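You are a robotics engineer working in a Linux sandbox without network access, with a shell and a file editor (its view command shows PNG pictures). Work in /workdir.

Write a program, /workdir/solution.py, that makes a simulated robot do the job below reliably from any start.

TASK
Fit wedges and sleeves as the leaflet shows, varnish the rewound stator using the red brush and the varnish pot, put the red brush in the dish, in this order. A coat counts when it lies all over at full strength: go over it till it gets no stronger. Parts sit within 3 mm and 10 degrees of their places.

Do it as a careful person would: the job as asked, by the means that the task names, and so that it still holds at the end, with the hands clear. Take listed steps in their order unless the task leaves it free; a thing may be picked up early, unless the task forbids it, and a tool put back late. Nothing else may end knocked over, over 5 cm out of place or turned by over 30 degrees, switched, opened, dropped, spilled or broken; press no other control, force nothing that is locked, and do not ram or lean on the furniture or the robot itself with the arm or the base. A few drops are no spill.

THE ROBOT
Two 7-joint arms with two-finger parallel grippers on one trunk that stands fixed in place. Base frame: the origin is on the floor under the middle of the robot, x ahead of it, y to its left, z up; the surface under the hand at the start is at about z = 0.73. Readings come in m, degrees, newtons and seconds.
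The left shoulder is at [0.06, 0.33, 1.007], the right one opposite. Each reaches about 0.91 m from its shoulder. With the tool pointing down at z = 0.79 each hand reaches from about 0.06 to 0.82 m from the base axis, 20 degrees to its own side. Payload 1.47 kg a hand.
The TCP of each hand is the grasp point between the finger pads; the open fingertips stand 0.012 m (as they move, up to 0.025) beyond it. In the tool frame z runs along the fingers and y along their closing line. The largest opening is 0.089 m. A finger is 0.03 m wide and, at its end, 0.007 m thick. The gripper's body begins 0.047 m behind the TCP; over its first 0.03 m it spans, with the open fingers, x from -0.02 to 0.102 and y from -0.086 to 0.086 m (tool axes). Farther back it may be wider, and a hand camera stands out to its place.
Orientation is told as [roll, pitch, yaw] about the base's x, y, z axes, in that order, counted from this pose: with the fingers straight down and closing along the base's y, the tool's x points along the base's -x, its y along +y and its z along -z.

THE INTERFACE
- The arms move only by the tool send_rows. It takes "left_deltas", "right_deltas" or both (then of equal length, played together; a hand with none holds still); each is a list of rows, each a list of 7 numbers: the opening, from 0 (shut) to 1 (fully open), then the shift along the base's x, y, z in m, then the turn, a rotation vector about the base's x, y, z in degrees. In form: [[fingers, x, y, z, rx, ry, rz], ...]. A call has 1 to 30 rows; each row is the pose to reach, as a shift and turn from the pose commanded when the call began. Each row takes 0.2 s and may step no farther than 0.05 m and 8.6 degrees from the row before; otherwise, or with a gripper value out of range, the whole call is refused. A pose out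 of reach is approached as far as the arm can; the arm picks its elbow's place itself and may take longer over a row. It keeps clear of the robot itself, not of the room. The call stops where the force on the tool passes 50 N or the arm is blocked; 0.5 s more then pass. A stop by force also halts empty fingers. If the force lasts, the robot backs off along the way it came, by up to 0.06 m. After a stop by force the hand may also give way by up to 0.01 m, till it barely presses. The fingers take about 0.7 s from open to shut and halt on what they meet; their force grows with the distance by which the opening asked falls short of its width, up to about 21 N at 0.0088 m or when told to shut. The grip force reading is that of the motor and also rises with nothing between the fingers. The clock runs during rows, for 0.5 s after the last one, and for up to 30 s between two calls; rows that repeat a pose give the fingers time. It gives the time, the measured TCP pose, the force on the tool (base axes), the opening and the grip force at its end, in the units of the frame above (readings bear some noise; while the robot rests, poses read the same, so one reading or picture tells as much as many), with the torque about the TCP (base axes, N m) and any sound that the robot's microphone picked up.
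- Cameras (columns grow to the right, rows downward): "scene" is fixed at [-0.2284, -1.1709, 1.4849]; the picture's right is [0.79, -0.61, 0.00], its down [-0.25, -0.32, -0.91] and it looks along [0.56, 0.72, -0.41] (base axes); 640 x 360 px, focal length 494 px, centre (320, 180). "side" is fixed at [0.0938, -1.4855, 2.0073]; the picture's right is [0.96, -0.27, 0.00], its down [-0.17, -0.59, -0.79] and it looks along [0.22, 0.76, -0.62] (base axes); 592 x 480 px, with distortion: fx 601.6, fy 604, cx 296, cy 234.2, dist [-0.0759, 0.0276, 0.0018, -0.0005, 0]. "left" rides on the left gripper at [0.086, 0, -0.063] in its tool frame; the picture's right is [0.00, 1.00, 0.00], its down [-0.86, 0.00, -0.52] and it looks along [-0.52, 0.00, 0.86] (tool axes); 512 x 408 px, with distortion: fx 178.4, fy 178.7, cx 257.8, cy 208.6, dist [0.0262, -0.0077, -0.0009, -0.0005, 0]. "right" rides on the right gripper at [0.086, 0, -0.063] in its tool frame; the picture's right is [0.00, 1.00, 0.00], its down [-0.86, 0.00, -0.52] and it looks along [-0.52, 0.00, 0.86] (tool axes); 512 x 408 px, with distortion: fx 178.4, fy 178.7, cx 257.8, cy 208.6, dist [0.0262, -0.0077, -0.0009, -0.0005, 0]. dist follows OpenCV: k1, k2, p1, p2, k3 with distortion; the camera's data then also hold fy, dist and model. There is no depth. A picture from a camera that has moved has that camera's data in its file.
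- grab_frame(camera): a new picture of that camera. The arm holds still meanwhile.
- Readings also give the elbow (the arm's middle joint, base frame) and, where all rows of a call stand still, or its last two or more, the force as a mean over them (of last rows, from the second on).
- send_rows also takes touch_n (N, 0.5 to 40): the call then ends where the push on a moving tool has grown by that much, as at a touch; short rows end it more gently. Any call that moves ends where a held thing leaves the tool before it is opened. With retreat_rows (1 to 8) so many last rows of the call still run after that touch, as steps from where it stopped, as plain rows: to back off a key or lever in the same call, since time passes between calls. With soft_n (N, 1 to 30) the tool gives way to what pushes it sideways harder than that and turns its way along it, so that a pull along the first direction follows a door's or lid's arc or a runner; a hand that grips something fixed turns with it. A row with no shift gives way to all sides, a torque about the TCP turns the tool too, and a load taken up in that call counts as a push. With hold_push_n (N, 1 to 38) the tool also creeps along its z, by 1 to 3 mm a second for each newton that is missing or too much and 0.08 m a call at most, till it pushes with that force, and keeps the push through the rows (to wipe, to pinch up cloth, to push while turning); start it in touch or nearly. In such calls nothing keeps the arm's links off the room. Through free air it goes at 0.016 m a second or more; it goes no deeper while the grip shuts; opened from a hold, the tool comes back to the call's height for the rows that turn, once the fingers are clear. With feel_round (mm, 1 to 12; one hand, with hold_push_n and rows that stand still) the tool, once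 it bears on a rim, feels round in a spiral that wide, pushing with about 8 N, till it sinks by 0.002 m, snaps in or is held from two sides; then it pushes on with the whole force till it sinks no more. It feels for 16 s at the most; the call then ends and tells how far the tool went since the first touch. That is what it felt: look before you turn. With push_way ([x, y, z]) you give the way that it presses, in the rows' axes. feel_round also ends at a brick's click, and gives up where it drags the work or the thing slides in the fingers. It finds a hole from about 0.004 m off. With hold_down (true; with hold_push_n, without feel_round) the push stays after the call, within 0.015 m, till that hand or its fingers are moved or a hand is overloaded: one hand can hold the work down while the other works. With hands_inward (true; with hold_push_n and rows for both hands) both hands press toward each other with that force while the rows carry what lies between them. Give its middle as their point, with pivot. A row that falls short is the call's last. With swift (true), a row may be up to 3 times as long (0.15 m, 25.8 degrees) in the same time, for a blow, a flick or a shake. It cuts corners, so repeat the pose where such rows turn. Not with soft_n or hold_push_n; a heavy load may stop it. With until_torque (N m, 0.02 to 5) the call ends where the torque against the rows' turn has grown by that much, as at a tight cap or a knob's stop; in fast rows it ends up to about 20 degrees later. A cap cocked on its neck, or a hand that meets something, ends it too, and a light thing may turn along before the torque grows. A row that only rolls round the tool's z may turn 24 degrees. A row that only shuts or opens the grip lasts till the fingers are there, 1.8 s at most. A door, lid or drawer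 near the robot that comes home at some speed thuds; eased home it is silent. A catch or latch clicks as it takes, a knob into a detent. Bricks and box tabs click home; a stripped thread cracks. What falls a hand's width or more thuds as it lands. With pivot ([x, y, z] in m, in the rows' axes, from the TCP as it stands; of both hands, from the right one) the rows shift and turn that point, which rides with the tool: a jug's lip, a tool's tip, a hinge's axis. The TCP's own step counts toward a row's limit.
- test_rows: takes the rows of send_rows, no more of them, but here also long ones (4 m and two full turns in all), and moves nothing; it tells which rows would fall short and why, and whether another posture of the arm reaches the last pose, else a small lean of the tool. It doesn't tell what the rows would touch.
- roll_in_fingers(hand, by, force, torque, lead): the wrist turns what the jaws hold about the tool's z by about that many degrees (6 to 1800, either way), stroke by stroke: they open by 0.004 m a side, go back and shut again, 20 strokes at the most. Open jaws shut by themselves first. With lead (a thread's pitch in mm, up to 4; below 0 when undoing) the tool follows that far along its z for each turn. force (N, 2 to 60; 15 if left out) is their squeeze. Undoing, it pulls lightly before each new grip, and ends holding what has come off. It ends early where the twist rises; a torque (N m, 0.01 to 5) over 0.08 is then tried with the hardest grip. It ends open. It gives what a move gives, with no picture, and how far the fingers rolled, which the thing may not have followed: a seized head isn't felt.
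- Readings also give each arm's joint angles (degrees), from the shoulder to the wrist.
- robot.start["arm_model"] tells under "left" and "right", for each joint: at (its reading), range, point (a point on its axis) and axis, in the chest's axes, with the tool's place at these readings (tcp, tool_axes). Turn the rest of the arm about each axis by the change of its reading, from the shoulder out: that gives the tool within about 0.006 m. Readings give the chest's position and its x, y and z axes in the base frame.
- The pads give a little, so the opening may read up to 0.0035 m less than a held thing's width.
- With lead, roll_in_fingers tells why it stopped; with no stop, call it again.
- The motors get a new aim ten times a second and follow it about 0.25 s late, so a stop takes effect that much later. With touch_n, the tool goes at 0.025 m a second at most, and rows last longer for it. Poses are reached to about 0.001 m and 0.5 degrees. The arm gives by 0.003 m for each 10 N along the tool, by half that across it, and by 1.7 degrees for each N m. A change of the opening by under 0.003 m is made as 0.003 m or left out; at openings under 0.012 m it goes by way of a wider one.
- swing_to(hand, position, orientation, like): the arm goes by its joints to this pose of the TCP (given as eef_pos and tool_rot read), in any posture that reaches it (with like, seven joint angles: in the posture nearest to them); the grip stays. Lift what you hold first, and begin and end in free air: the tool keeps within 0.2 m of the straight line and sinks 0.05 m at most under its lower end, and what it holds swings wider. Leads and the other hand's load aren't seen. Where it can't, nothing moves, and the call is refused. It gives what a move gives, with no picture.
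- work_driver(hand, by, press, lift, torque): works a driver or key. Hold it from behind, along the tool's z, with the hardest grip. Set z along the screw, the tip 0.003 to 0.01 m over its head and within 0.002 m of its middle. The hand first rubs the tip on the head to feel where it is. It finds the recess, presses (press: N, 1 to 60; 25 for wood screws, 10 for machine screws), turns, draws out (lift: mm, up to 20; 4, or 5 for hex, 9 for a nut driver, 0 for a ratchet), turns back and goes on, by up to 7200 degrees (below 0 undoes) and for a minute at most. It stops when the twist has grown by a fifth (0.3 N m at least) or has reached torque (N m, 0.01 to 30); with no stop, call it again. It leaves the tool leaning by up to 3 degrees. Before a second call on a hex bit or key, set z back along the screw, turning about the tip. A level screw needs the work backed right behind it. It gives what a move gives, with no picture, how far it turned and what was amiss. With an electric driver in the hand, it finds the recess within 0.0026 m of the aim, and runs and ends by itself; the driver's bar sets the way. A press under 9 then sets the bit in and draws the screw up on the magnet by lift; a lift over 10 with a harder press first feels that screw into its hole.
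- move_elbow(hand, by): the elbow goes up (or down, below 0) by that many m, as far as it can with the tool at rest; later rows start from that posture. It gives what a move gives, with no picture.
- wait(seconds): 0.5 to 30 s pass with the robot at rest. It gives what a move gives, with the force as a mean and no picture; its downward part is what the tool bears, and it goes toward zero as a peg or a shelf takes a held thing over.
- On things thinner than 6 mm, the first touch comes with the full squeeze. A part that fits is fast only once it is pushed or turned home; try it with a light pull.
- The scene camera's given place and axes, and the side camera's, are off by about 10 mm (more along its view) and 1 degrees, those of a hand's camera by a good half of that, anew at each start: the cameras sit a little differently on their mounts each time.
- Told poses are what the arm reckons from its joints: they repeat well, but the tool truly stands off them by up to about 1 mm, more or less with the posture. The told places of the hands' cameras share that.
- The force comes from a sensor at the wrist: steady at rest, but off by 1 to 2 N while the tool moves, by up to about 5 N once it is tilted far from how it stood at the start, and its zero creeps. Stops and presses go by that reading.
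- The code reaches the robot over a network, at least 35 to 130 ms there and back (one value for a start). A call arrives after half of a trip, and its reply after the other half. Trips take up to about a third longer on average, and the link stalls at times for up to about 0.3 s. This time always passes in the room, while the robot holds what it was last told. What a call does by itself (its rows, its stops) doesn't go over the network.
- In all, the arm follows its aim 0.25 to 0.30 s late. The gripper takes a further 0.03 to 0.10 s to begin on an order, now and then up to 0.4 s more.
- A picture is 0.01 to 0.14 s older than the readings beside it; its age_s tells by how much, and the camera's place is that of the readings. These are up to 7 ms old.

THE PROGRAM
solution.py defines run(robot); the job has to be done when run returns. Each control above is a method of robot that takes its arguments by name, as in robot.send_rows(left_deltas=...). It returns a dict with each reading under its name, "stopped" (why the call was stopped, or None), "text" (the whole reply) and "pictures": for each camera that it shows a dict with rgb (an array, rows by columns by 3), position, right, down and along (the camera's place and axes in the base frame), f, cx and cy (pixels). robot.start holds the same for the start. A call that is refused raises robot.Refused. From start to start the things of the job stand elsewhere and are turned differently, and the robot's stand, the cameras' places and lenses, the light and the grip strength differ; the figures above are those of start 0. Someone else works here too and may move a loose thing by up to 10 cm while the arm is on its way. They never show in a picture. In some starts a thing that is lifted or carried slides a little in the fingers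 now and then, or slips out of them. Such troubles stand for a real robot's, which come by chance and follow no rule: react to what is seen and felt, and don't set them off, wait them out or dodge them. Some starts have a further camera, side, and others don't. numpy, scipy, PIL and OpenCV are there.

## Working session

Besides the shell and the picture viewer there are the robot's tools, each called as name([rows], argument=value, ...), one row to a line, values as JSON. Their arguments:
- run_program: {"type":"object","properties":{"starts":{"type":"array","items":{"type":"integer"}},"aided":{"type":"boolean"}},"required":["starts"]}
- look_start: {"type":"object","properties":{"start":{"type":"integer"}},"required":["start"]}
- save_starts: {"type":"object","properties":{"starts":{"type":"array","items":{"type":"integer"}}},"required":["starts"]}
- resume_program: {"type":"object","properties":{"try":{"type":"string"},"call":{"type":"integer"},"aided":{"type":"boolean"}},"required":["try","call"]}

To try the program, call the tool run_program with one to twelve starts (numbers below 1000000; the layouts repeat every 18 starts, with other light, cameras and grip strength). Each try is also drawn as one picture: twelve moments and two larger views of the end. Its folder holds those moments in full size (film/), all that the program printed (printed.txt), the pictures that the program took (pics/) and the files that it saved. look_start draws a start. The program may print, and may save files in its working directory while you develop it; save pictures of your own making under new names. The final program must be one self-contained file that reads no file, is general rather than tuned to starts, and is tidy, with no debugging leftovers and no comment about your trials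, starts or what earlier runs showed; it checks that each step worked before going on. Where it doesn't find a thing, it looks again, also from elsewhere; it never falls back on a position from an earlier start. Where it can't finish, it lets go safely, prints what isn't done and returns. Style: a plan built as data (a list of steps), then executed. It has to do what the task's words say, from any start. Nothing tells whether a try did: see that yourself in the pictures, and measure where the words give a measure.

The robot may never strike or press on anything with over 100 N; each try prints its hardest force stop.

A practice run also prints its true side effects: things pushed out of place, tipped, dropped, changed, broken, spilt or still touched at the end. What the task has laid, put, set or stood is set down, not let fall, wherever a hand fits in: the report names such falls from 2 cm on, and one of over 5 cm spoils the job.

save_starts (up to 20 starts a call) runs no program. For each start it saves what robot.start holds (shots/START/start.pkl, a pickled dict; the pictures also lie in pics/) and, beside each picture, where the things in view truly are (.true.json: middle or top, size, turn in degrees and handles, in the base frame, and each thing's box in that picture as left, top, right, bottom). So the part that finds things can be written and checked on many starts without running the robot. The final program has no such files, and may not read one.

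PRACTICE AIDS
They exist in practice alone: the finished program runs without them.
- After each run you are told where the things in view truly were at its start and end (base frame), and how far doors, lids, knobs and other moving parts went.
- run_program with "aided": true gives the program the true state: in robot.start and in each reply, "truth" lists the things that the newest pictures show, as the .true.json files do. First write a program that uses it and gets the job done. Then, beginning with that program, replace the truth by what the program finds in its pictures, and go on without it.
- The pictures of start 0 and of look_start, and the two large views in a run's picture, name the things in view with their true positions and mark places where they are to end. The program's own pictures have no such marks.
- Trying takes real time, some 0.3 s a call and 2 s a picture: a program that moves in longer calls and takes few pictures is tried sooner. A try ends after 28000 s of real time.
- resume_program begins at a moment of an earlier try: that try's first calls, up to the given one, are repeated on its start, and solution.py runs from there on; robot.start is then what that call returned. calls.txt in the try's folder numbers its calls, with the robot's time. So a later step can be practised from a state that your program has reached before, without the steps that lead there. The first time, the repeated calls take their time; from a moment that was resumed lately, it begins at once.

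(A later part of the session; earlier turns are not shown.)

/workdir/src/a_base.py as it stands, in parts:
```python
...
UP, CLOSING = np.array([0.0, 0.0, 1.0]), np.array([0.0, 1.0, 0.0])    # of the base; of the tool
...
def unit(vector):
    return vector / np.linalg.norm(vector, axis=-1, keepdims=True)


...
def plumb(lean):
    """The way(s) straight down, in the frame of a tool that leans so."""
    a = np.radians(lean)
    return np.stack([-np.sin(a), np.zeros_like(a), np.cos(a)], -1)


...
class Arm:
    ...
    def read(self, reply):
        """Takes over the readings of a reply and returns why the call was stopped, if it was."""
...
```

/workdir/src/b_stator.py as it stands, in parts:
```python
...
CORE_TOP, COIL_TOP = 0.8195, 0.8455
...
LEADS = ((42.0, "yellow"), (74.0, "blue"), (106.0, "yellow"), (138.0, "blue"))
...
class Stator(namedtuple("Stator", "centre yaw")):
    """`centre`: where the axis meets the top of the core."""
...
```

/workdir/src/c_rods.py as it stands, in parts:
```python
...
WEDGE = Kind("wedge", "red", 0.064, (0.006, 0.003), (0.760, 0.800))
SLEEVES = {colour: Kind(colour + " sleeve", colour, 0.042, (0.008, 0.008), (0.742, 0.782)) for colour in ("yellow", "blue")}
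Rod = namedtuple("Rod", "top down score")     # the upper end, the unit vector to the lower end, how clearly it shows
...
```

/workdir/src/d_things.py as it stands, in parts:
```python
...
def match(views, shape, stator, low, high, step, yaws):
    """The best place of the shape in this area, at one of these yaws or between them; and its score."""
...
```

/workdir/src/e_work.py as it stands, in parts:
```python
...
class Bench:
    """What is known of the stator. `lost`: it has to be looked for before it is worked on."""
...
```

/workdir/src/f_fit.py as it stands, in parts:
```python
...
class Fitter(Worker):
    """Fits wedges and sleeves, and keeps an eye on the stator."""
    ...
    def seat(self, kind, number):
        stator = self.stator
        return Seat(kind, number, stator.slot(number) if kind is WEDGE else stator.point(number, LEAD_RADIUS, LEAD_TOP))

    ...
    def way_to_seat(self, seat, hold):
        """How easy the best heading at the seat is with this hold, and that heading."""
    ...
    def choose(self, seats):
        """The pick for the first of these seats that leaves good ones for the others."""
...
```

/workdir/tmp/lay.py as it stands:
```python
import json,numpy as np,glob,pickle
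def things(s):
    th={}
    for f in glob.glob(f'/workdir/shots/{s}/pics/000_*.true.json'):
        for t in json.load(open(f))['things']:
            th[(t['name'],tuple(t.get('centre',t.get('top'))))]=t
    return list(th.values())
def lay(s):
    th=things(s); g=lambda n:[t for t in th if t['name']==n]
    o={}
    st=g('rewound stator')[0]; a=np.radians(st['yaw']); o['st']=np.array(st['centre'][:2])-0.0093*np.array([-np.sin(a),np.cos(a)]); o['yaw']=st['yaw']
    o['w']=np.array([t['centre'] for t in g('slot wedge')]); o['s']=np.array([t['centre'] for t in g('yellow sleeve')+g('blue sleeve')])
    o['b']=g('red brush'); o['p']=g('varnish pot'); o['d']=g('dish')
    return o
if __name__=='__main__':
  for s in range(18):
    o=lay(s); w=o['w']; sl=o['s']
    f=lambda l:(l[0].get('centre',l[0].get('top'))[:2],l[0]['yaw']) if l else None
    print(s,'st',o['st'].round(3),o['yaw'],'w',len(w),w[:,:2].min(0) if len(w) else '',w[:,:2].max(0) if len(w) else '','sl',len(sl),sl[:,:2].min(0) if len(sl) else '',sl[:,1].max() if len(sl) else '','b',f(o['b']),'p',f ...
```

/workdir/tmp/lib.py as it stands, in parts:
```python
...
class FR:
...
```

```bash
cd /workdir
grep -v refit runs/027_start119/log.txt | tail -32 | cut -c1-170; echo; grep -E "^[0-9]+ (hold|TROUBLE|lay|measure)" runs/027_start118/log.txt | tail -12 | cut -c1-150;  grep -B3 -A6 TROUBLE runs/027_start122/log.txt | cut -c1-150
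```

```text
534 wiggle [ 2.8 -1.8  0.2]
541 fitted 0.6
541 --- blue sleeve 74.0 score 0.62
548 gap 0.0074
558 tip blue sleeve 0.008 30 [0.4 0.  0.2] true centre off [ 1.2 -0.6  0.5] tilt 29
567 err [ 0.4 -0.1  0.7] 30 true centre off [ 0.9 -0.4  0.4] tilt 1
568 touch 0.4 [ 0.   0.1 -0.1]
579 tip blue sleeve 0.008 30 [-0.1 -0.  -0.1] true centre off [ 0.7 -0.5  0.1] tilt 30
586 err [-0.2 -0.1 -0.9] 30 true centre off [0.4 0.2 0.5] tilt 0
588 touch 45.4 [-0.6  0.  -0.2]
591 wiggle [ 5.8 -2.3  1.3]
598 fitted 0.54
598 --- blue sleeve 138.0 score -0.51
606 gap 0.0074
616 tip blue sleeve 0.008 30 [-0.1 -0.  -0.1] true centre off [ 0.4 -0.4  0.7] tilt 29
621 TROUBLE fit blue sleeve 2 the left arm does not get to its pose
642 tip blue sleeve 0.008 30 [0. 0. 0.] true centre off [ 0.3 -0.2  0.6] tilt 29
650 err [ 0.1 -0.1  0.5] 0 true centre off [1.  0.5 0.2] tilt 1
652 touch 43.9 [ 6.5 -2.4  0.8]
655 wiggle [ 2.7 -2.4  0.4]
662 fitted -0.03
665 fitted -0.03
665 TROUBLE fit blue sleeve 2 the blue sleeve is not in its seat
699 rods yellow sleeve [0.22, 0.2]
699 rods blue sleeve []
699 TROUBLE fit blue sleeve 2 no blue sleeve is to be seen
734 rods yellow sleeve [0.22, 0.21, 0.14, 0.14]
734 rods blue sleeve []
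734 TROUBLE fit blue sleeve 2 no blue sleeve is to be seen
769 rods yellow sleeve [0.22, 0.21]
769 rods blue sleeve []
769 TROUBLE fit blue sleeve 2 no blue sleeve is to be seen

1035 TROUBLE put the brush in the dish the brush is not in the fingers
1044 lay 0.58
1053 measure dish 0.83 (array([ 0.543, -0.41 ,  0.744]), np.float64(15.5))
1055 TROUBLE put the brush in the dish the brush is not in the fingers
1064 lay 0.58
1073 measure dish 0.83 (array([ 0.5422, -0.4102,  0.744 ]), np.float64(15.4))
1075 TROUBLE put the brush in the dish the brush is not in the fingers
1084 lay 0.58
1093 measure dish 0.82 (array([ 0.5428, -0.4102,  0.744 ]), np.float64(15.3))
1095 TROUBLE put the brush in the dish the brush is not in the fingers
1100 lay 0.58
1109 measure dish 0.83 (array([ 0.5424, -0.41  ,  0.744 ]), np.float64(15.4))
639 grip ease 0.48
649 measure brush 0.82 (array([ 0.4057, -0.3357,  0.741 ]), np.float64(208.4))
652 grip -10 0.0182
654 TROUBLE varnish the coils the brush is not in the fingers
665 upright [ 0.57 84.5  80.1 ]
675 hold [29.5 59.6] [36.  59.3] [0.35 0.33] 80.1 [-123.7    0.    44.5]
675 upright [ 0.57 84.5  80.1 ]
678 hold [29.9 59.6] [36.4 59.3] [0.39 0.35] 79.9 [-124.5    0.    45.1]
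678 upright [ 0.58 79.5  79.92]
684 hold [18.6 59.6] [25.1 59.3] [0.3  0.39] 88.0 [-107.7    0.    26.3]
```

```bash
cd /workdir/runs; for d in 027*; do echo "$d $(grep -E ' coat ' $d/log.txt | sed -E 's/^[0-9]+ coat //; s/gain \[[^]]* ([^ ]+) *\]/g\1/; s/strength \[ *([^ ]+) [^]]*\]/s\1/' | tr '\n' '|') touches $(grep -E 'touch -?[0-9.]+ \[' $d/log.txt | wc -l) none $(grep -c 'tip.*None' $d/log.txt) minfit $(grep fitted $d/log.txt | awk '{print $3}' | sort -n | head -3 | tr '\n' ' ') $(grep -c FAILED $d/log.txt)"; done; cat 027*/log.txt | grep -E 'touch -?[0-9.]+ \[' | cut -c1-80; cat 027*/log.txt | grep wiggle | tr -d '[]' | awk '{m=$3; if(-$4<m)m=-$4; print m}' | sort -n | head -12 | tr '\n' ' '
```

```text
027_start109 1 g0.65 s0.08|2 g0.14 s0.18|3 g0.02 s0.19| touches 1 none 0 minfit 0.59 0.6 0.66  0
027_start111 1 g0.59 s0.17|2 g0.16 s0.16|3 g0.02 s0.18| touches 0 none 0 minfit 0.58 0.6 0.62  0
027_start112 1 g0.6 s0.22|2 g0.04 s0.21|3 g0.03 s0.21| touches 0 none 0 minfit 0.56 0.6 0.63  0
027_start114 1 g0.61 s0.15|2 g0.03 s0.14|3 g0.02 s0.15| touches 0 none 0 minfit 0.36 0.57 0.63  0
027_start115 1 g0.59 s0.12|2 g0.14 s0.23|3 g0.02 s0.22| touches 14 none 0 minfit 0.67 0.71 0.79  0
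027_start116 1 g0.62 s0.11|2 g0.28 s0.24|3 g0.03 s0.22| touches 3 none 0 minfit 0.55 0.64 0.66  0
027_start118 1 g0.51 s0.14|2 g0.27 s0.15|3 g0.03 s0.16| touches 1 none 0 minfit 0.57 0.58 0.63  0
027_start119  touches 4 none 0 minfit -0.03 -0.03 0.53  0
027_start120 1 g0.6 s0.1|2 g0.23 s0.21|3 g0.02 s0.22| touches 0 none 0 minfit 0.58 0.68 0.69  0
027_start122 1 g0.54 s0.14|2 g0.02 s0.15|3 g0.02 s0.17| touches 0 none 0 minfit 0.29 0.55 0.56  0
027_start123 1 g0.54 s0.08|2 g0.24 s0.18|3 g0.04 s0.21| touches 0 none 0 minfit 0.65 0.67 0.74  0
027_start124 1 g0.52 s0.08|2 g0.14 s0.07|3 g0.12 s0.1|4 g0.02 s0.11| touches 1 none 0 minfit 0.69 0.69 0.75  0
486 touch 0.8 [0.3 0.  0.2]
142 touch -0.5 [ 0.4 -0.2  1. ]
161 touch -0.2 [-0.3  0.   0.3]
166 touch -0.4 [-0.3 -0.3  0.9]
171 touch -0.2 [-0.2  0.3  1. ]
176 touch -0.2 [-0.3  0.1  0.7]
225 touch 0.3 [-0.3 -0.1  0. ]
244 touch 0.7 [0.2 0.3 0.1]
252 touch 0.1 [ 0.3 -0.6  0.9]
258 touch 16.0 [-0.3  1.1  0.1]
434 touch -0.4 [ 0.4 -0.3  0.2]
453 touch -0.7 [ 0.3 -0.3  1. ]
461 touch -0.5 [0.  0.1 0.9]
469 touch -0.3 [ 0.3 -0.4  0.8]
474 touch -0.3 [-0.1 -0.2  0.6]
223 touch 0.1 [0.2 0.  0.7]
242 touch -0.1 [-0.2  0.1  0.5]
249 touch 0.2 [-0.1 -0.2  0.4]
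489 touch 1.5 [-0.4 -0.2  0.1]
252 touch 0.2 [0.1 0.  0.9]
568 touch 0.4 [ 0.   0.1 -0.1]
588 touch 45.4 [-0.6  0.  -0.2]
652 touch 43.9 [ 6.5 -2.4  0.8]
215 touch -0.2 [0.1 0.  0.8]
0.4 0.6 0.7 0.7 0.7 0.9 1.1 1.2 1.2 1.3 1.3 1.3 
```

```bash
cd /workdir/tmp; grep -E "^[0-9]+ (---|tip|err|touch|wiggle)" ../runs/027_start115/log.txt | head -60 | cut -c1-110; cat > e9.py <<'E'
from lib import *
for d in sorted(glob.glob('../runs/027*')):
    t=[];e=[]
    for l in open(d+'/log.txt'):
        m=re.match(r'\d+ tip (.*?) ([\d.]+) (\d+) \[(.*?)\] true centre off \[(.*?)\]',l)
        if m:
            ah=plumb(float(m[3])-90); t.append([np.array(m[4].split(),float)@ah,np.array(m[5].split(),float)@ah,np.array(m[5].split(),float)[1],np.array(m[5].split(),float)@plumb(float(m[3]))])
    t=np.array(t); print(d[-3:],'meas',t[:,0].mean().round(1),t[:,0].std().round(1),'true',t[:,1].mean().round(1),t[:,1].std().round(1),'diff sd',(t[:,0]-t[:,1]).std().round(1),'y',t[:,2].mean().round(1),t[:,2].std().round(1),'along',t[:,3].mean().round(1),t[:,3].max().round(1), re.search(r'stator left.*',open(d+'/log.txt').read())[0][11:75])
E
python e9.py
```

```text
113 --- wedge 0 score 0.78
131 tip wedge 0.006 10 [-1.1 -0.  -0.2] true centre off [0.1 0.8 0.8] tilt 10
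141 err [-1.1 -0.7 -0.5] -61 true centre off [3.7 1.5 1.6] tilt 0
142 touch -0.5 [ 0.4 -0.2  1. ]
153 tip wedge 0.006 10 [-0.4 -0.  -0.1] true centre off [0.6 2.1 1.1] tilt 10
160 err [-0.1  0.1  0.2] -61 true centre off [3.2 1.3 1. ] tilt 1
161 touch -0.2 [-0.3  0.   0.3]
165 err [0.3 0.3 0.4] -61 true centre off [3.8 2.1 1.4] tilt 1
166 touch -0.4 [-0.3 -0.3  0.9]
170 err [-0.1  0.   0.4] -61 true centre off [3.3 1.5 1.3] tilt 1
171 touch -0.2 [-0.2  0.3  1. ]
175 err [0.5 0.1 0.6] -61 true centre off [2.6 1.8 0.4] tilt 1
176 touch -0.2 [-0.3  0.1  0.7]
183 err [ 0.8 -0.6  0.4] -61 true centre off [2.8 1.3 0.2] tilt 2
188 wiggle [ 3.6 -1.4  0.9]
195 --- wedge 2 score 0.78
215 tip wedge 0.006 10 [-1.4 -0.  -0.2] true centre off [-0.3  2.   1.1] tilt 11
224 err [-0.4 -0.   0.1] -24 true centre off [2.1 2.8 0.8] tilt 1
225 touch 0.3 [-0.3 -0.1  0. ]
235 tip wedge 0.006 10 [-1.8 -0.  -0.3] true centre off [-0.1  1.9  0.7] tilt 12
243 err [-0.2 -0.2 -0.8] -24 true centre off [3.  3.2 1.1] tilt 1
244 touch 0.7 [0.2 0.3 0.1]
251 err [-0.9  0.1 -0.8] -24 true centre off [ 2.4  3.1 -0. ] tilt 3
252 touch 0.1 [ 0.3 -0.6  0.9]
256 err [0.1 0.1 0.5] -24 true centre off [1.7 3.  0.1] tilt 5
258 touch 16.0 [-0.3  1.1  0.1]
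261 wiggle [ 2.6 -1.6  0.7]
267 --- wedge 4 score 0.78
284 tip wedge 0.006 10 [-1.3 -0.  -0.2] true centre off [0.4 1.6 2.5] tilt 11
290 err [-0.1 -0.5  0.3] 13 true centre off [0.8 3.  3.9] tilt 1
295 wiggle [ 3.1 -1.2  1. ]
301 --- wedge 6 score 0.78
318 tip wedge 0.006 10 [-1.  -0.  -0.2] true centre off [-0.4  1.3  0.9] tilt 10
325 err [-0.4 -0.3 -0.2] 50 true centre off [-0.8  1.4  0. ] tilt 1
330 wiggle [ 2.7 -2.2  1. ]
337 --- wedge 8 score 0.78
354 tip wedge 0.006 10 [-2.4 -0.  -0.4] true centre off [-0.5  1.5  0.3] tilt 11
361 err [-0.2  0.5  0.2] 88 true centre off [-1.6  0.6  0.3] tilt 1
366 wiggle [ 2.4 -3.1  0.2]
373 --- wedge 10 score 0.68
390 tip wedge 0.003 10 [-2.8 -0.  -0.5] true centre off [-1.9  1.7  0.1] tilt 9
396 err [ 0.5 -0.   0.5] 40 true centre off [-0.7  2.1 -0.3] tilt 1
401 wiggle [ 2.6 -1.2  0.9]
407 --- wedge 12 score 0.68
426 tip wedge 0.003 10 [-0.2 -0.  -0. ] true centre off [0.8 1.4 0.9] tilt 10
433 err [-0.2  0.2 -0.3] -97 true centre off [ 3.4 -0.6  1.7] tilt 0
434 touch -0.4 [ 0.4 -0.3  0.2]
445 tip wedge 0.003 10 [-0.3 -0.  -0.1] true centre off [1.1 1.7 0.9] tilt 10
452 err [0.4 0.1 0.3] -97 true centre off [3.5 0.  1.2] tilt 1
453 touch -0.7 [ 0.3 -0.3  1. ]
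460 err [-0.2  0.4  0.8] -97 true centre off [3.7 0.1 0.9] tilt 1
461 touch -0.5 [0.  0.1 0.9]
468 err [-0.5  0.3  0.5] -97 true centre off [4.  0.3 1.7] tilt 1
469 touch -0.3 [ 0.3 -0.4  0.8]
473 err [ 0.4 -0.   0. ] -97 true centre off [ 3.6 -0.3  1. ] tilt 1
474 touch -0.3 [-0.1 -0.2  0.6]
481 err [0.2 0.5 0. ] -97 true centre off [ 3.5 -0.2  1. ] tilt 1
486 wiggle [ 2.2 -2.4 -0.5]
493 --- wedge 14 score 0.68
510 tip wedge 0.006 0 [1.2 0.  0. ] true centre off [1.4 1.8 0.2] tilt 2
109 meas -1.6 0.8 true 0.2 0.9 diff sd 0.3 y 0.3 0.3 along 0.2 0.7  [ 0.5452 -0.013   0.8199] 148.8 [ 4.7  5.6  4.6 -0.9  6.9  1.9]
111 meas -0.6 0.7 true 0.0 0.6 diff sd 0.5 y -0.4 0.3 along 0.2 0.7  [0.6573 0.1832 0.82  ] 181.1 [-5.3  2.5  2.6 -6.3 -1.8 -1.2] [1
112 meas -2.0 0.9 true -0.2 0.5 diff sd 0.6 y -0.1 0.3 along 0.1 0.7  [0.4467 0.0968 0.8198] 189.7 [ 4.5 -2.3 -1.4  8.2 -4.7 -1.7] [1
114 meas -1.5 0.6 true -1.0 0.5 diff sd 0.6 y 0.3 0.4 along 0.5 2.5  [0.5583 0.006  0.8202] 88.0 [ 5.3  0.5 -4.8 -5.1  8.2  1.5] [15
115 meas -0.9 0.9 true 0.3 0.7 diff sd 0.5 y 1.7 0.4 along 0.5 2.4  [0.5165 0.0789 0.8194] 265.1 [ 0.3 -1.4  2.4  0.4  5.6  2.1] [1
116 meas -0.7 1.0 true 0.5 0.4 diff sd 0.7 y -0.1 0.3 along 0.3 0.8  [0.5405 0.0135 0.8193] 186.9 [-4.  -5.3 -5.7  5.4  4.   1.4] [1
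118 meas -1.1 0.6 true -0.8 0.7 diff sd 0.4 y -0.3 0.4 along 0.1 0.8  [ 0.5868 -0.0656  0.8198] 106.9 [-0.8 -1.8  3.8  6.4 -2.2 -1.1]
119 meas -0.8 0.7 true 0.0 0.8 diff sd 0.4 y -0.0 0.3 along 0.4 3.0  [0.723  0.0162 0.8197] 193.1 [ 7.4  1.9  7.3 -2.2 -3.2 -0.8] [1
120 meas -1.3 0.5 true -0.0 0.5 diff sd 0.4 y 0.1 0.3 along 0.1 0.5  [ 0.4673 -0.0291  0.8199] 93.7 [ 6.3 -3.3 -6.  -1.3  0.8  0.7] 
122 meas -1.2 0.5 true -0.1 0.3 diff sd 0.4 y 0.3 0.3 along 0.5 1.3  [ 0.5978 -0.0636  0.8204] 118.4 [1.5 5.  9.5 5.3 1.2 1.3] [16, 
123 meas -1.7 0.7 true -0.1 0.5 diff sd 0.5 y 0.2 0.3 along 0.3 2.0  [ 0.5231 -0.0212  0.8197] 251.2 [ 0.2 -2.6 10.8  5.5 -1.7 -0.1]
124 meas -1.0 0.6 true -0.3 0.4 diff sd 0.6 y -0.0 0.4 along 0.5 1.9  [ 0.5957 -0.0998  0.8196] 245.2 [-3.1 -3.3 -4.  -6.   7.2  3.7]
```

```bash
cd /workdir/tmp; cat > e10.py <<'E'
from lib import *
import lib
from lay import lay
LOGS=[]
lib.LOG=lambda *a:LOGS.append(a)
for leans in eval(sys.argv[1]):
  lib.LEANS=leans; print(leans)
  for s in range(18):
    o=lay(s); B=Bench(); B.stator=Stator(np.append(o['st'],CORE_TOP),o['yaw']); F=Fitter(Arm(FR,'left'),B)
    sl=o['s']; x,y=sl[:,0].mean(),sl[:,1].max()
    if y*1000%50<40: y+=.036
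    res=[]
    F.rods={WEDGE:[Rod(np.array([x+.135+.043*i,y-.018-.036*j,.8]),unit(np.array([(-.1,.1,.1)[i],0,-1]))*[-1,1,1],1) for i in range(3) for j in range(3)]}
    for c,ys in (('yellow',(0,.036)),('blue',(.072,.108))): F.rods[SLEEVES[c]]=[Rod(np.array([x,y-d,.782]),-UP,1) for d in ys]
    for kind,nums in [(WEDGE,list(range(0,18,2)))]+[(SLEEVES[c],[a for a,k in LEADS if k==c]) for c in SLEEVES]:
        for i in range(len(nums)):
            p=F.choose([F.seat(kind,n) for n in nums[i:]]); F.rods[kind]=[r for r in F.rods[kind] if r is not p.rod]
            res.append((min(p.score,F.way_to_seat(F.seat(kind,nums[i]),p.hold)[0]),p.hold.lean))
    print(s,o['st'].round(2),' '.join(f'{a:.2f}/{l}' if a<.5 or l>30 else '.' for a,l in res))
E
python e10.py "[(0,10,20,30),(0,10,20,30,40,50)]"; cat > e11.py <<'E'
from lib import *
R={}
for d in sorted(glob.glob('../runs/027*')):
    for l in open(d+'/log.txt'):
        m=re.match(r'\d+ tip (.*?) ([\d.]+) (\d+) \[(.*?)\] true centre off \[(.*?)\]',l)
        if m:
            ah=plumb(float(m[3])-90); R.setdefault((m[1][-6:],m[2],m[3]),[]).append([np.array(m[4].split(),float)@ah,np.array(m[5].split(),float)@ah])
for k,v in sorted(R.items()):
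    v=np.array(v); print(k,len(v),v.mean(0).round(1),v.std(0).round(1),(v[:,0]-v[:,1]).mean().round(1))
E
python e11.py
```

```text
(0, 10, 20, 30)
0 [ 0.45 -0.02] . . . . . . . . . . . . .
1 [ 0.54 -0.01] . . . . . . . . . . . . .
2 [0.66 0.15] . . . . . . . . . . . . .
3 [0.66 0.18] . . . . . . . . . . . . .
4 [0.45 0.1 ] . . . . . . . . . . . . .
5 [ 0.62 -0.03] . . . . . . . . . . . . .
6 [0.56 0.01] . . . . . . . . . . . . 0.47/10
7 [0.52 0.08] . . . . . . . . . . . . .
8 [0.54 0.01] . . . . . . . . . . . . .
9 [ 0.63 -0.06] . . . . . . . . . . . . .
10 [ 0.59 -0.07] . . . . . . . . . . . . .
11 [0.72 0.02] . . . 0.34/20 0.36/20 0.07/30 . . . 0.49/10 0.21/30 . -0.30/30
12 [ 0.47 -0.03] . . . . . . . . . . . . 0.33/10
13 [ 0.52 -0.01] . . . . . . . . . . . . .
14 [ 0.6  -0.06] . . . . . . . . . . . . .
15 [ 0.52 -0.02] . . . . . . . . . . . . .
16 [ 0.6 -0.1] . . . . . . . . . 0.35/30 0.35/30 . .
17 [ 0.66 -0.01] . . . . . . . . . . . . .
(0, 10, 20, 30, 40, 50)
0 [ 0.45 -0.02] . . . . . . . . . . . . .
1 [ 0.54 -0.01] . . . . . . . . . . . . .
2 [0.66 0.15] . . . . . . . . . . . . .
3 [0.66 0.18] . . . . . . . . . . . . .
4 [0.45 0.1 ] . . . . . . . . . . . . .
5 [ 0.62 -0.03] . . . . . . . . . . . . .
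6 [0.56 0.01] . . . . . . . . . . . . 0.47/10
7 [0.52 0.08] . . . . . . . . . . . . .
8 [0.54 0.01] . . . . . . . . . . . . .
9 [ 0.63 -0.06] . . . . . . . . . 0.67/40 . . .
10 [ 0.59 -0.07] . . . . . . . . . . . . .
11 [0.72 0.02] . . . 0.34/20 0.36/20 0.07/30 . . . 0.49/10 0.63/50 0.72/40 0.61/50
12 [ 0.47 -0.03] . . . . . . . . . . . . 0.33/10
13 [ 0.52 -0.01] . . . . . . . . . . . . .
14 [ 0.6  -0.06] . . . . . . . . . . . . .
15 [ 0.52 -0.02] . . . . . . . . . . . . .
16 [ 0.6 -0.1] . . . . . . . . . 0.62/40 0.60/40 . .
17 [ 0.66 -0.01] . . . . . . . . . . . . .
('sleeve', '0.008', '0') 26 [-0.8  0.2] [0.7 0.6] -1.0
('sleeve', '0.008', '10') 14 [-1.4 -0.3] [0.8 0.4] -1.0
('sleeve', '0.008', '20') 4 [-0.4  0.2] [0.5 0.9] -0.6
('sleeve', '0.008', '30') 9 [-0.6  0.2] [0.7 0.6] -0.8
('wedge', '0.003', '10') 23 [-1.2 -0.2] [0.7 0.7] -1.0
('wedge', '0.003', '20') 2 [-1.1 -1. ] [0.  0.1] -0.1
('wedge', '0.003', '30') 3 [-1.6 -1. ] [0.1 0.2] -0.6
('wedge', '0.006', '0') 23 [-1.1 -0.1] [1.2 0.9] -1.0
('wedge', '0.006', '10') 58 [-1.5 -0.2] [0.7 0.7] -1.3
('wedge', '0.006', '20') 5 [-0.4  0.4] [0.5 0.4] -0.9
```

```bash
cd /workdir; wc -l src/*.py; cat b.sh; cat src/a_base.py
```

```text
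  344 src/a_base.py
  236 src/b_stator.py
  145 src/c_rods.py
  102 src/d_things.py
   50 src/dev.py
   88 src/e_work.py
  241 src/f_fit.py
  280 src/g_paint.py
   56 src/h_plan.py
 1542 total
#!/bin/bash
cd /workdir/src; cat [a-w]_*.py $1 dev.py > ../solution.py; python -m py_compile ../solution.py
"""Wedge, sleeve and varnish a rewound stator.

The left hand fits the wedges and sleeves, the right hand works the brush.
All things are found in the pictures of the two hand cameras.
Lengths are in metres and angles in degrees, in the robot's base frame.
"""
from collections import namedtuple

import cv2
import numpy as np
from numpy.lib.stride_tricks import sliding_window_view
from scipy.optimize import least_squares, linear_sum_assignment
from scipy.spatial.transform import Rotation

# ------------------------------------------------------------------ the robot
SHOULDER = {"left": np.array([0.06, 0.33, 1.007]), "right": np.array([0.06, -0.33, 1.007])}
WRIST_BEHIND, WRIST_ASIDE = 0.247, 0.076    # the wrist's centre, from the TCP
UPPER_ARM, UPPER_ARM_KINK, FOREARM, FOREARM_KINK = 0.2977, 10.16, 0.3512, 12.75
STRETCH_RANGE = (0.24, 0.632)               # usable distance from shoulder to wrist
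FULL_GAP = 0.0887
FINGERTIP, FINGER_HALF = 0.0245, 0.015      # end of the shut fingers beyond the TCP; half their width
CAMERA_IN_TOOL = np.array([0.086, 0.0, -0.063])
UP, CLOSING = np.array([0.0, 0.0, 1.0]), np.array([0.0, 1.0, 0.0])    # of the base; of the tool


class Trouble(Exception):
    """A step did not go as planned."""


# ------------------------------------------------------------------- geometry
def wrap(angle):
    return (angle + 180.0) % 360.0 - 180.0


def unit(vector):
    return vector / np.linalg.norm(vector, axis=-1, keepdims=True)


def toward(azimuth):
    """Level unit vector(s) in that direction."""
    a = np.radians(azimuth)
    return np.stack([np.cos(a), np.sin(a), np.zeros_like(a)], -1)


def azimuth_of(vector):
    return np.degrees(np.arctan2(vector[..., 1], vector[..., 0]))


def at_height(point, z):
    return np.array([point[0], point[1], z])


def level_distance(a, b):
    return np.linalg.norm((np.asarray(a) - b)[..., :2], axis=-1)


def tool_axes(heading, lean):
    """Tool axes (columns) with the camera toward `heading` and the fingers leaning that way."""
    return Rotation.from_euler("ZY", [heading, -lean], degrees=True).as_matrix() * [1, -1, -1]


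def plumb(lean):
    """The way(s) straight down, in the frame of a tool that leans so."""
    a = np.radians(lean)
    return np.stack([-np.sin(a), np.zeros_like(a), np.cos(a)], -1)


class Pose(namedtuple("Pose", "position heading lean")):
    """A pose of the TCP in which the fingers close along a level line."""

    @property
    def axes(self):
        return tool_axes(self.heading, self.lean)

    @property
    def roll_pitch_yaw(self):
        return [0.0, float(self.lean), float(wrap(self.heading + 180.0))]

    @classmethod
    def putting(cls, in_tool, place, heading, lean):
        """The pose that brings the tool point `in_tool` to `place`."""
        return cls(place - tool_axes(heading, lean) @ in_tool, heading, lean)

    def shifted(self, shift):
        return self._replace(position=self.position + shift)

    def to_base(self, in_tool):
        return self.position + in_tool @ self.axes.T


def gripper_boxes(gap):
    """Low and high corners, in the tool frame, of boxes that hold the gripper."""
    half = gap / 2
    boxes = [[(-FINGER_HALF, -half - 0.008, 0.012), (FINGER_HALF, half + 0.008, FINGERTIP)],
             [(-FINGER_HALF, -half - 0.013, -0.016), (FINGER_HALF, half + 0.013, 0.012)],
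             [(-FINGER_HALF, -half - 0.035, -0.03), (FINGER_HALF, half + 0.035, -0.016)],
             [(-FINGER_HALF, -half / 1.5 - 0.058, -0.047), (FINGER_HALF, half / 1.5 + 0.058, -0.03)],
             [(-0.036, -0.056, -0.25), (0.036, 0.056, -0.047)],
             [(-0.055, -0.02, -0.12), (0.0, 0.02, -0.078)],
             [(0.0, -0.025, -0.10), (0.107, 0.025, -0.063)]]
    return np.moveaxis(np.array(boxes), 1, 0)


def clearance(pose, gap, obstacles):
    """Least distance between the gripper and these points."""
    low, high = gripper_boxes(gap)
    points = ((obstacles - pose.position) @ pose.axes)[:, None]
    return np.linalg.norm(np.maximum(0, np.maximum(low - points, points - high)), axis=-1).min()


def corner(a, b, opposite):
    """The angle between the sides a and b of a triangle."""
    return np.degrees(np.arccos(np.clip((a * a + b * b - opposite ** 2) / (2 * a * b), -1, 1)))


# Distance from shoulder to wrist, the angles of the wrist's three joints, and all seven joints as they read.
Posture = namedtuple("Posture", "stretch bend swivel twist joints")


# ------------------------------------------------------------------- pictures
class View:
    """One picture of a hand camera. Colours are scaled so that the table reads about (1, 1, 1)."""

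    def __init__(self, picture, arm):
        self.rgb = (picture["rgb"] / arm.table_colour).astype(np.float32)
        self.matrix = np.array([[picture["f"], 0, picture["cx"]],
                                [0, picture.get("fy", picture["f"]), picture["cy"]], [0, 0, 1]])
        self.distortion = np.array(picture.get("dist", np.zeros(5)), float)
        axes = np.array([picture["right"], picture["down"], picture["along"]]).T
        self.told = np.array(picture["position"]), Rotation.from_matrix(axes).as_matrix()
        self.hand, self.gap = (arm.position, arm.axes), arm.gap
        self.remount(arm.mount)
        self.clear = self.clear_of_gripper()

    def clear_of_gripper(self):
        """1 where the picture shows the room, 0 where it may show the gripper."""
        clear = np.ones(self.rgb.shape[:2], np.float32)
        half, end = self.gap / 2, FINGERTIP - 0.0125 * (self.gap / FULL_GAP) ** 2
        for side in (-1, 1):
            inner = side * (half - 0.002) if self.gap > 0.012 else 0.0
            outlines = [[(inner, end + 0.002), (side * (half + 0.010), end + 0.002),
                         (side * (half + 0.017), 0.012), (side * (half + 0.017), -0.02), (inner, -0.02)],
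                        [(inner, -0.008), (side * (half + 0.02), -0.008), (side * (half / 1.5 + 0.062), -0.036),
                         (side * (half / 1.5 + 0.062), -0.05), (0.0, -0.05)],
                        [(0.0, -0.04), (side * 0.1, -0.04), (side * 0.1, -0.06), (0.0, -0.06)]]
            for outline in outlines:
                corners = np.array([(x, y, z) for x in (-0.017, 0.018) for y, z in outline])
                pixels = self.project(self.to_base(corners))
                cv2.fillConvexPoly(clear, cv2.convexHull(np.round(pixels).astype(np.int32)), 0)
        return cv2.erode(clear, np.ones((7, 7)), borderValue=0)

    def remount(self, mount):
        """`mount`: the camera's shift and turn (radians) from its told place, in its own axes."""
        position, axes = self.told
        self.position = position + axes @ mount[:3]
        self.axes = axes @ Rotation.from_rotvec(mount[3:]).as_matrix()

    def to_base(self, in_tool):
        """Where points of the tool frame are at the moment of the picture."""
        position, axes = self.hand
        return position + in_tool @ axes.T

    def project(self, points):
        local = (points - self.position) @ self.axes
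        depth = np.maximum(local[..., 2], 1e-3)
        x, y = np.clip(local[..., 0] / depth, -1.9, 1.9), np.clip(local[..., 1] / depth, -1.9, 1.9)
        k1, k2, p1, p2, k3 = self.distortion
        r2 = x * x + y * y
        radial = 1 + r2 * (k1 + r2 * (k2 + r2 * k3))
        u = x * radial + 2 * p1 * x * y + p2 * (r2 + 2 * x * x)
        v = y * radial + 2 * p2 * x * y + p1 * (r2 + 2 * y * y)
        return np.stack([u, v], -1) * np.diag(self.matrix)[:2] + self.matrix[:2, 2]

    def ray(self, pixel):
        flat = cv2.undistortPoints(np.array([[pixel]], float), self.matrix, self.distortion)[0, 0]
        return unit(self.axes @ np.append(flat, 1.0))

    def sample(self, image, points):
        """What `image` (this picture, or a map made of it) shows at these points."""
        pixels = self.project(points).astype(np.float32)
        grid = pixels.reshape(-1, pixels.shape[-2], 2)
        values = cv2.remap(image, grid, None, cv2.INTER_LINEAR)
        return values.reshape(pixels.shape[:-1] + image.shape[2:])


# --------------------------------------------------------------------- motion
class Arm:
    ROW_SHIFT, ROW_TURN = 0.045, 8.0

    def __init__(self, robot, side):
        self.robot, self.side = robot, side
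        self.mount, self.table_colour = np.zeros(6), np.ones(3)
        self.read(robot.start)
        self.opening = self.gap

    def read(self, reply):
        """Takes over the readings of a reply and returns why the call was stopped, if it was."""
        turn = Rotation.from_euler("xyz", reply[self.side + "_tool_rot"], degrees=True)
        self.position = np.array(reply[self.side + "_eef_pos"])
        self.axes = turn.as_matrix() * [-1, 1, -1]
        self.force = np.array(reply[self.side + "_force"])
        self.gap = reply[self.side + "_finger_gap"]
        return reply["stopped"]

    @property
    def pose(self):
        lean = np.degrees(np.arctan2(self.axes[2, 0], -self.axes[2, 2]))
        return Pose(self.position, azimuth_of(self.axes[:, 1]) + 90.0, lean)

    def to_base(self, in_tool):
        return self.position + in_tool @ self.axes.T

    def outward(self, point):
        return azimuth_of(point - SHOULDER[self.side])

    def posture(self, pose):
        """How the arm stands at this pose with its elbow up."""
        shoulder, axes = SHOULDER[self.side], pose.axes
        along = axes[:, 2]
        behind = pose.position - WRIST_BEHIND * along - shoulder
        forearm = toward(azimuth_of(behind))
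        for _ in range(4):
            across = unit(forearm - (forearm @ along) * along + 1e-9)
            wrist = behind - WRIST_ASIDE * across
            stretch, plane = np.linalg.norm(wrist), azimuth_of(wrist)
            rise = np.degrees(np.arcsin(wrist[2] / stretch))
            slope = np.radians(rise - corner(stretch, FOREARM, UPPER_ARM) - FOREARM_KINK)
            forearm = np.cos(slope) * toward(plane) + np.sin(slope) * UP
        left = toward(plane + 90.0)
        bend = np.degrees(np.arccos(np.clip(forearm @ along, -1, 1)))
        swivel = np.degrees(np.arctan2(along @ left, along @ np.cross(left, forearm)))
        twist = np.degrees(np.arctan2(across @ axes[:, 1], across @ axes[:, 0]))
        mirror = 1.0 if self.side == "right" else -1.0
        joints = [mirror * plane, 90.0 - rise - corner(stretch, UPPER_ARM, FOREARM) - UPPER_ARM_KINK, 0.0,
                  180.0 - corner(UPPER_ARM, FOREARM, stretch) + UPPER_ARM_KINK + FOREARM_KINK,
                  mirror * swivel, bend, -mirror * twist]
        return Posture(stretch, bend, swivel, twist, np.array(joints))

    def slack(self, pose):
        """How far the pose is from the arm's limits: about 1 where it is easy, below 0 where it is out of bounds."""
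        stretch, bend, swivel, twist, _ = self.posture(pose)
        return min((STRETCH_RANGE[1] + 0.008 - stretch) / 0.035, (stretch - STRETCH_RANGE[0] + 0.015) / 0.06,
                   (bend - 14) / 22, (124 - abs(swivel)) / 30, (170 - abs(twist)) / 42)

    def within_reach(self, pose):
        """The pose, drawn toward the shoulder as far as needed."""
        while (self.posture(pose).stretch > STRETCH_RANGE[1]
               and level_distance(pose.position, SHOULDER[self.side]) > 0.3):
            pose = pose.shifted(-0.004 * toward(self.outward(pose.position)))
        return pose

    def path(self, start, end, step=ROW_SHIFT, turn_step=ROW_TURN):
        """Poses in even steps from `start` to `end`; the wrist turns the way its joint allows."""
        turn = wrap(end.heading - start.heading)
        turn += 360.0 * np.round((self.posture(end).twist - self.posture(start).twist - turn) / 360.0)
        tilt, shift = end.lean - start.lean, end.position - start.position
        count = int(max(np.linalg.norm(shift) / step, np.hypot(turn, tilt) / turn_step)) + 1
        return [Pose(start.position + t * shift, start.heading + t * turn, start.lean + t * tilt)
                for t in np.arange(1, count + 1) / count]

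    def rows(self, poses):
        return [(pose.position - self.position).tolist()
                + Rotation.from_matrix(pose.axes @ self.axes.T).as_rotvec(degrees=True).tolist() for pose in poses]

    def call(self, control, **arguments):
        """Works a control of the robot and returns why it was stopped, if it was."""
        try:
            return self.read(getattr(self.robot, control)(**arguments))
        except self.robot.Refused as refusal:
            raise Trouble(str(refusal)) from refusal

    def send(self, rows, **options):
        """`rows`: shifts and turns. The fingers go to their opening meanwhile."""
        opening = float(np.clip(self.opening / FULL_GAP, 0, 1))
        return self.call("send_rows", **{self.side + "_deltas": [[opening, *row] for row in rows]}, **options)

    def shift(self, shifts, **options):
        """Goes through these shifts from the pose that the arm was last told."""
        return self.send([[*map(float, shift), 0.0, 0.0, 0.0] for shift in shifts], **options)

    def rest(self):
        """Lets the arm come to rest, and returns the force on the tool."""
        self.call("wait", seconds=0.5)
        return self.force

    def set_fingers(self, opening):
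        self.opening = opening
        self.shift(np.zeros((4, 3)))

    def move(self, *waypoints, row_shift=ROW_SHIFT, **options):
        """Goes through the waypoints in free air."""
        waypoints = list(waypoints)
        for _ in range(4 * len(waypoints) + 4):
            legs = [self.path(a, b, row_shift) for a, b in zip([self.pose] + waypoints, waypoints)]
            rows = self.rows(sum(legs, []) + waypoints[-1:])
            askew = np.array(self.rows([self.pose])[0][3:])
            if np.linalg.norm(askew) > 0.55:
                count = int(np.linalg.norm(askew) / self.ROW_TURN) + 1
                legs[0] = [self.pose] * count + legs[0]
                rows = [[0.0] * 3 + (askew * (k + 1) / count).tolist() for k in range(count)] + rows
            count = min(30, sum(np.cumprod([abs(row[5]) < 160 for row in rows])))
            stopped = self.send(rows[:count], **options)
            if stopped:
                raise Trouble(stopped)
            if count == len(rows):
                break
            passed = np.searchsorted(np.cumsum([len(leg) for leg in legs]), count, "right")
            waypoints = waypoints[min(passed, len(waypoints) - 1):]
        last = self.rows(waypoints[-1:])[0]
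        if np.linalg.norm(last[:3]) > 0.006 or np.linalg.norm(last[3:]) > 3:
            raise Trouble(f"the {self.side} arm does not get to its pose")

    def travel(self, *waypoints):
        """Goes far, high over the things, by the joints: so the elbow stays up and off the walls."""
        for waypoint in waypoints:
            for pose in self.path(self.pose, waypoint, 0.14, 50.0):
                pose = self.within_reach(pose)
                stopped = self.call("swing_to", hand=self.side, position=pose.position.tolist(),
                                    orientation=pose.roll_pitch_yaw, like=self.posture(pose).joints.tolist())
                if stopped:
                    raise Trouble(stopped)

    def settle(self, pose, point=np.zeros(3), within=0.0005):
        """Corrects what a move has left, till the tool point `point` stands where the pose has it."""
        for _ in range(3):
            if level_distance(self.position + self.axes @ point, pose.to_base(point)) < within:
                return
            self.move(pose)

    def feel_along(self, shift, force):
        """Goes slowly by `shift`; true if a touch ended that."""
        count = min(30, int(np.linalg.norm(shift) / 0.001) + 1)
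        return bool(self.shift(np.linspace(shift / count, shift, count), touch_n=force))

    def look(self):
        self.rest()
        return View(self.robot.grab_frame(camera=self.side)["pictures"][self.side], self)

    def pose_to_see(self, target, height, twist, lean, slant=12.0):
        """A pose with the camera at `height` and `target` in the part of the picture that the fingers leave free."""
        heading = self.outward(target) + twist
        camera = at_height(target, height) + (height - target[2]) * np.tan(np.radians(slant - lean)) * toward(heading)
        return self.within_reach(Pose.putting(CAMERA_IN_TOOL, camera, heading, lean))
```

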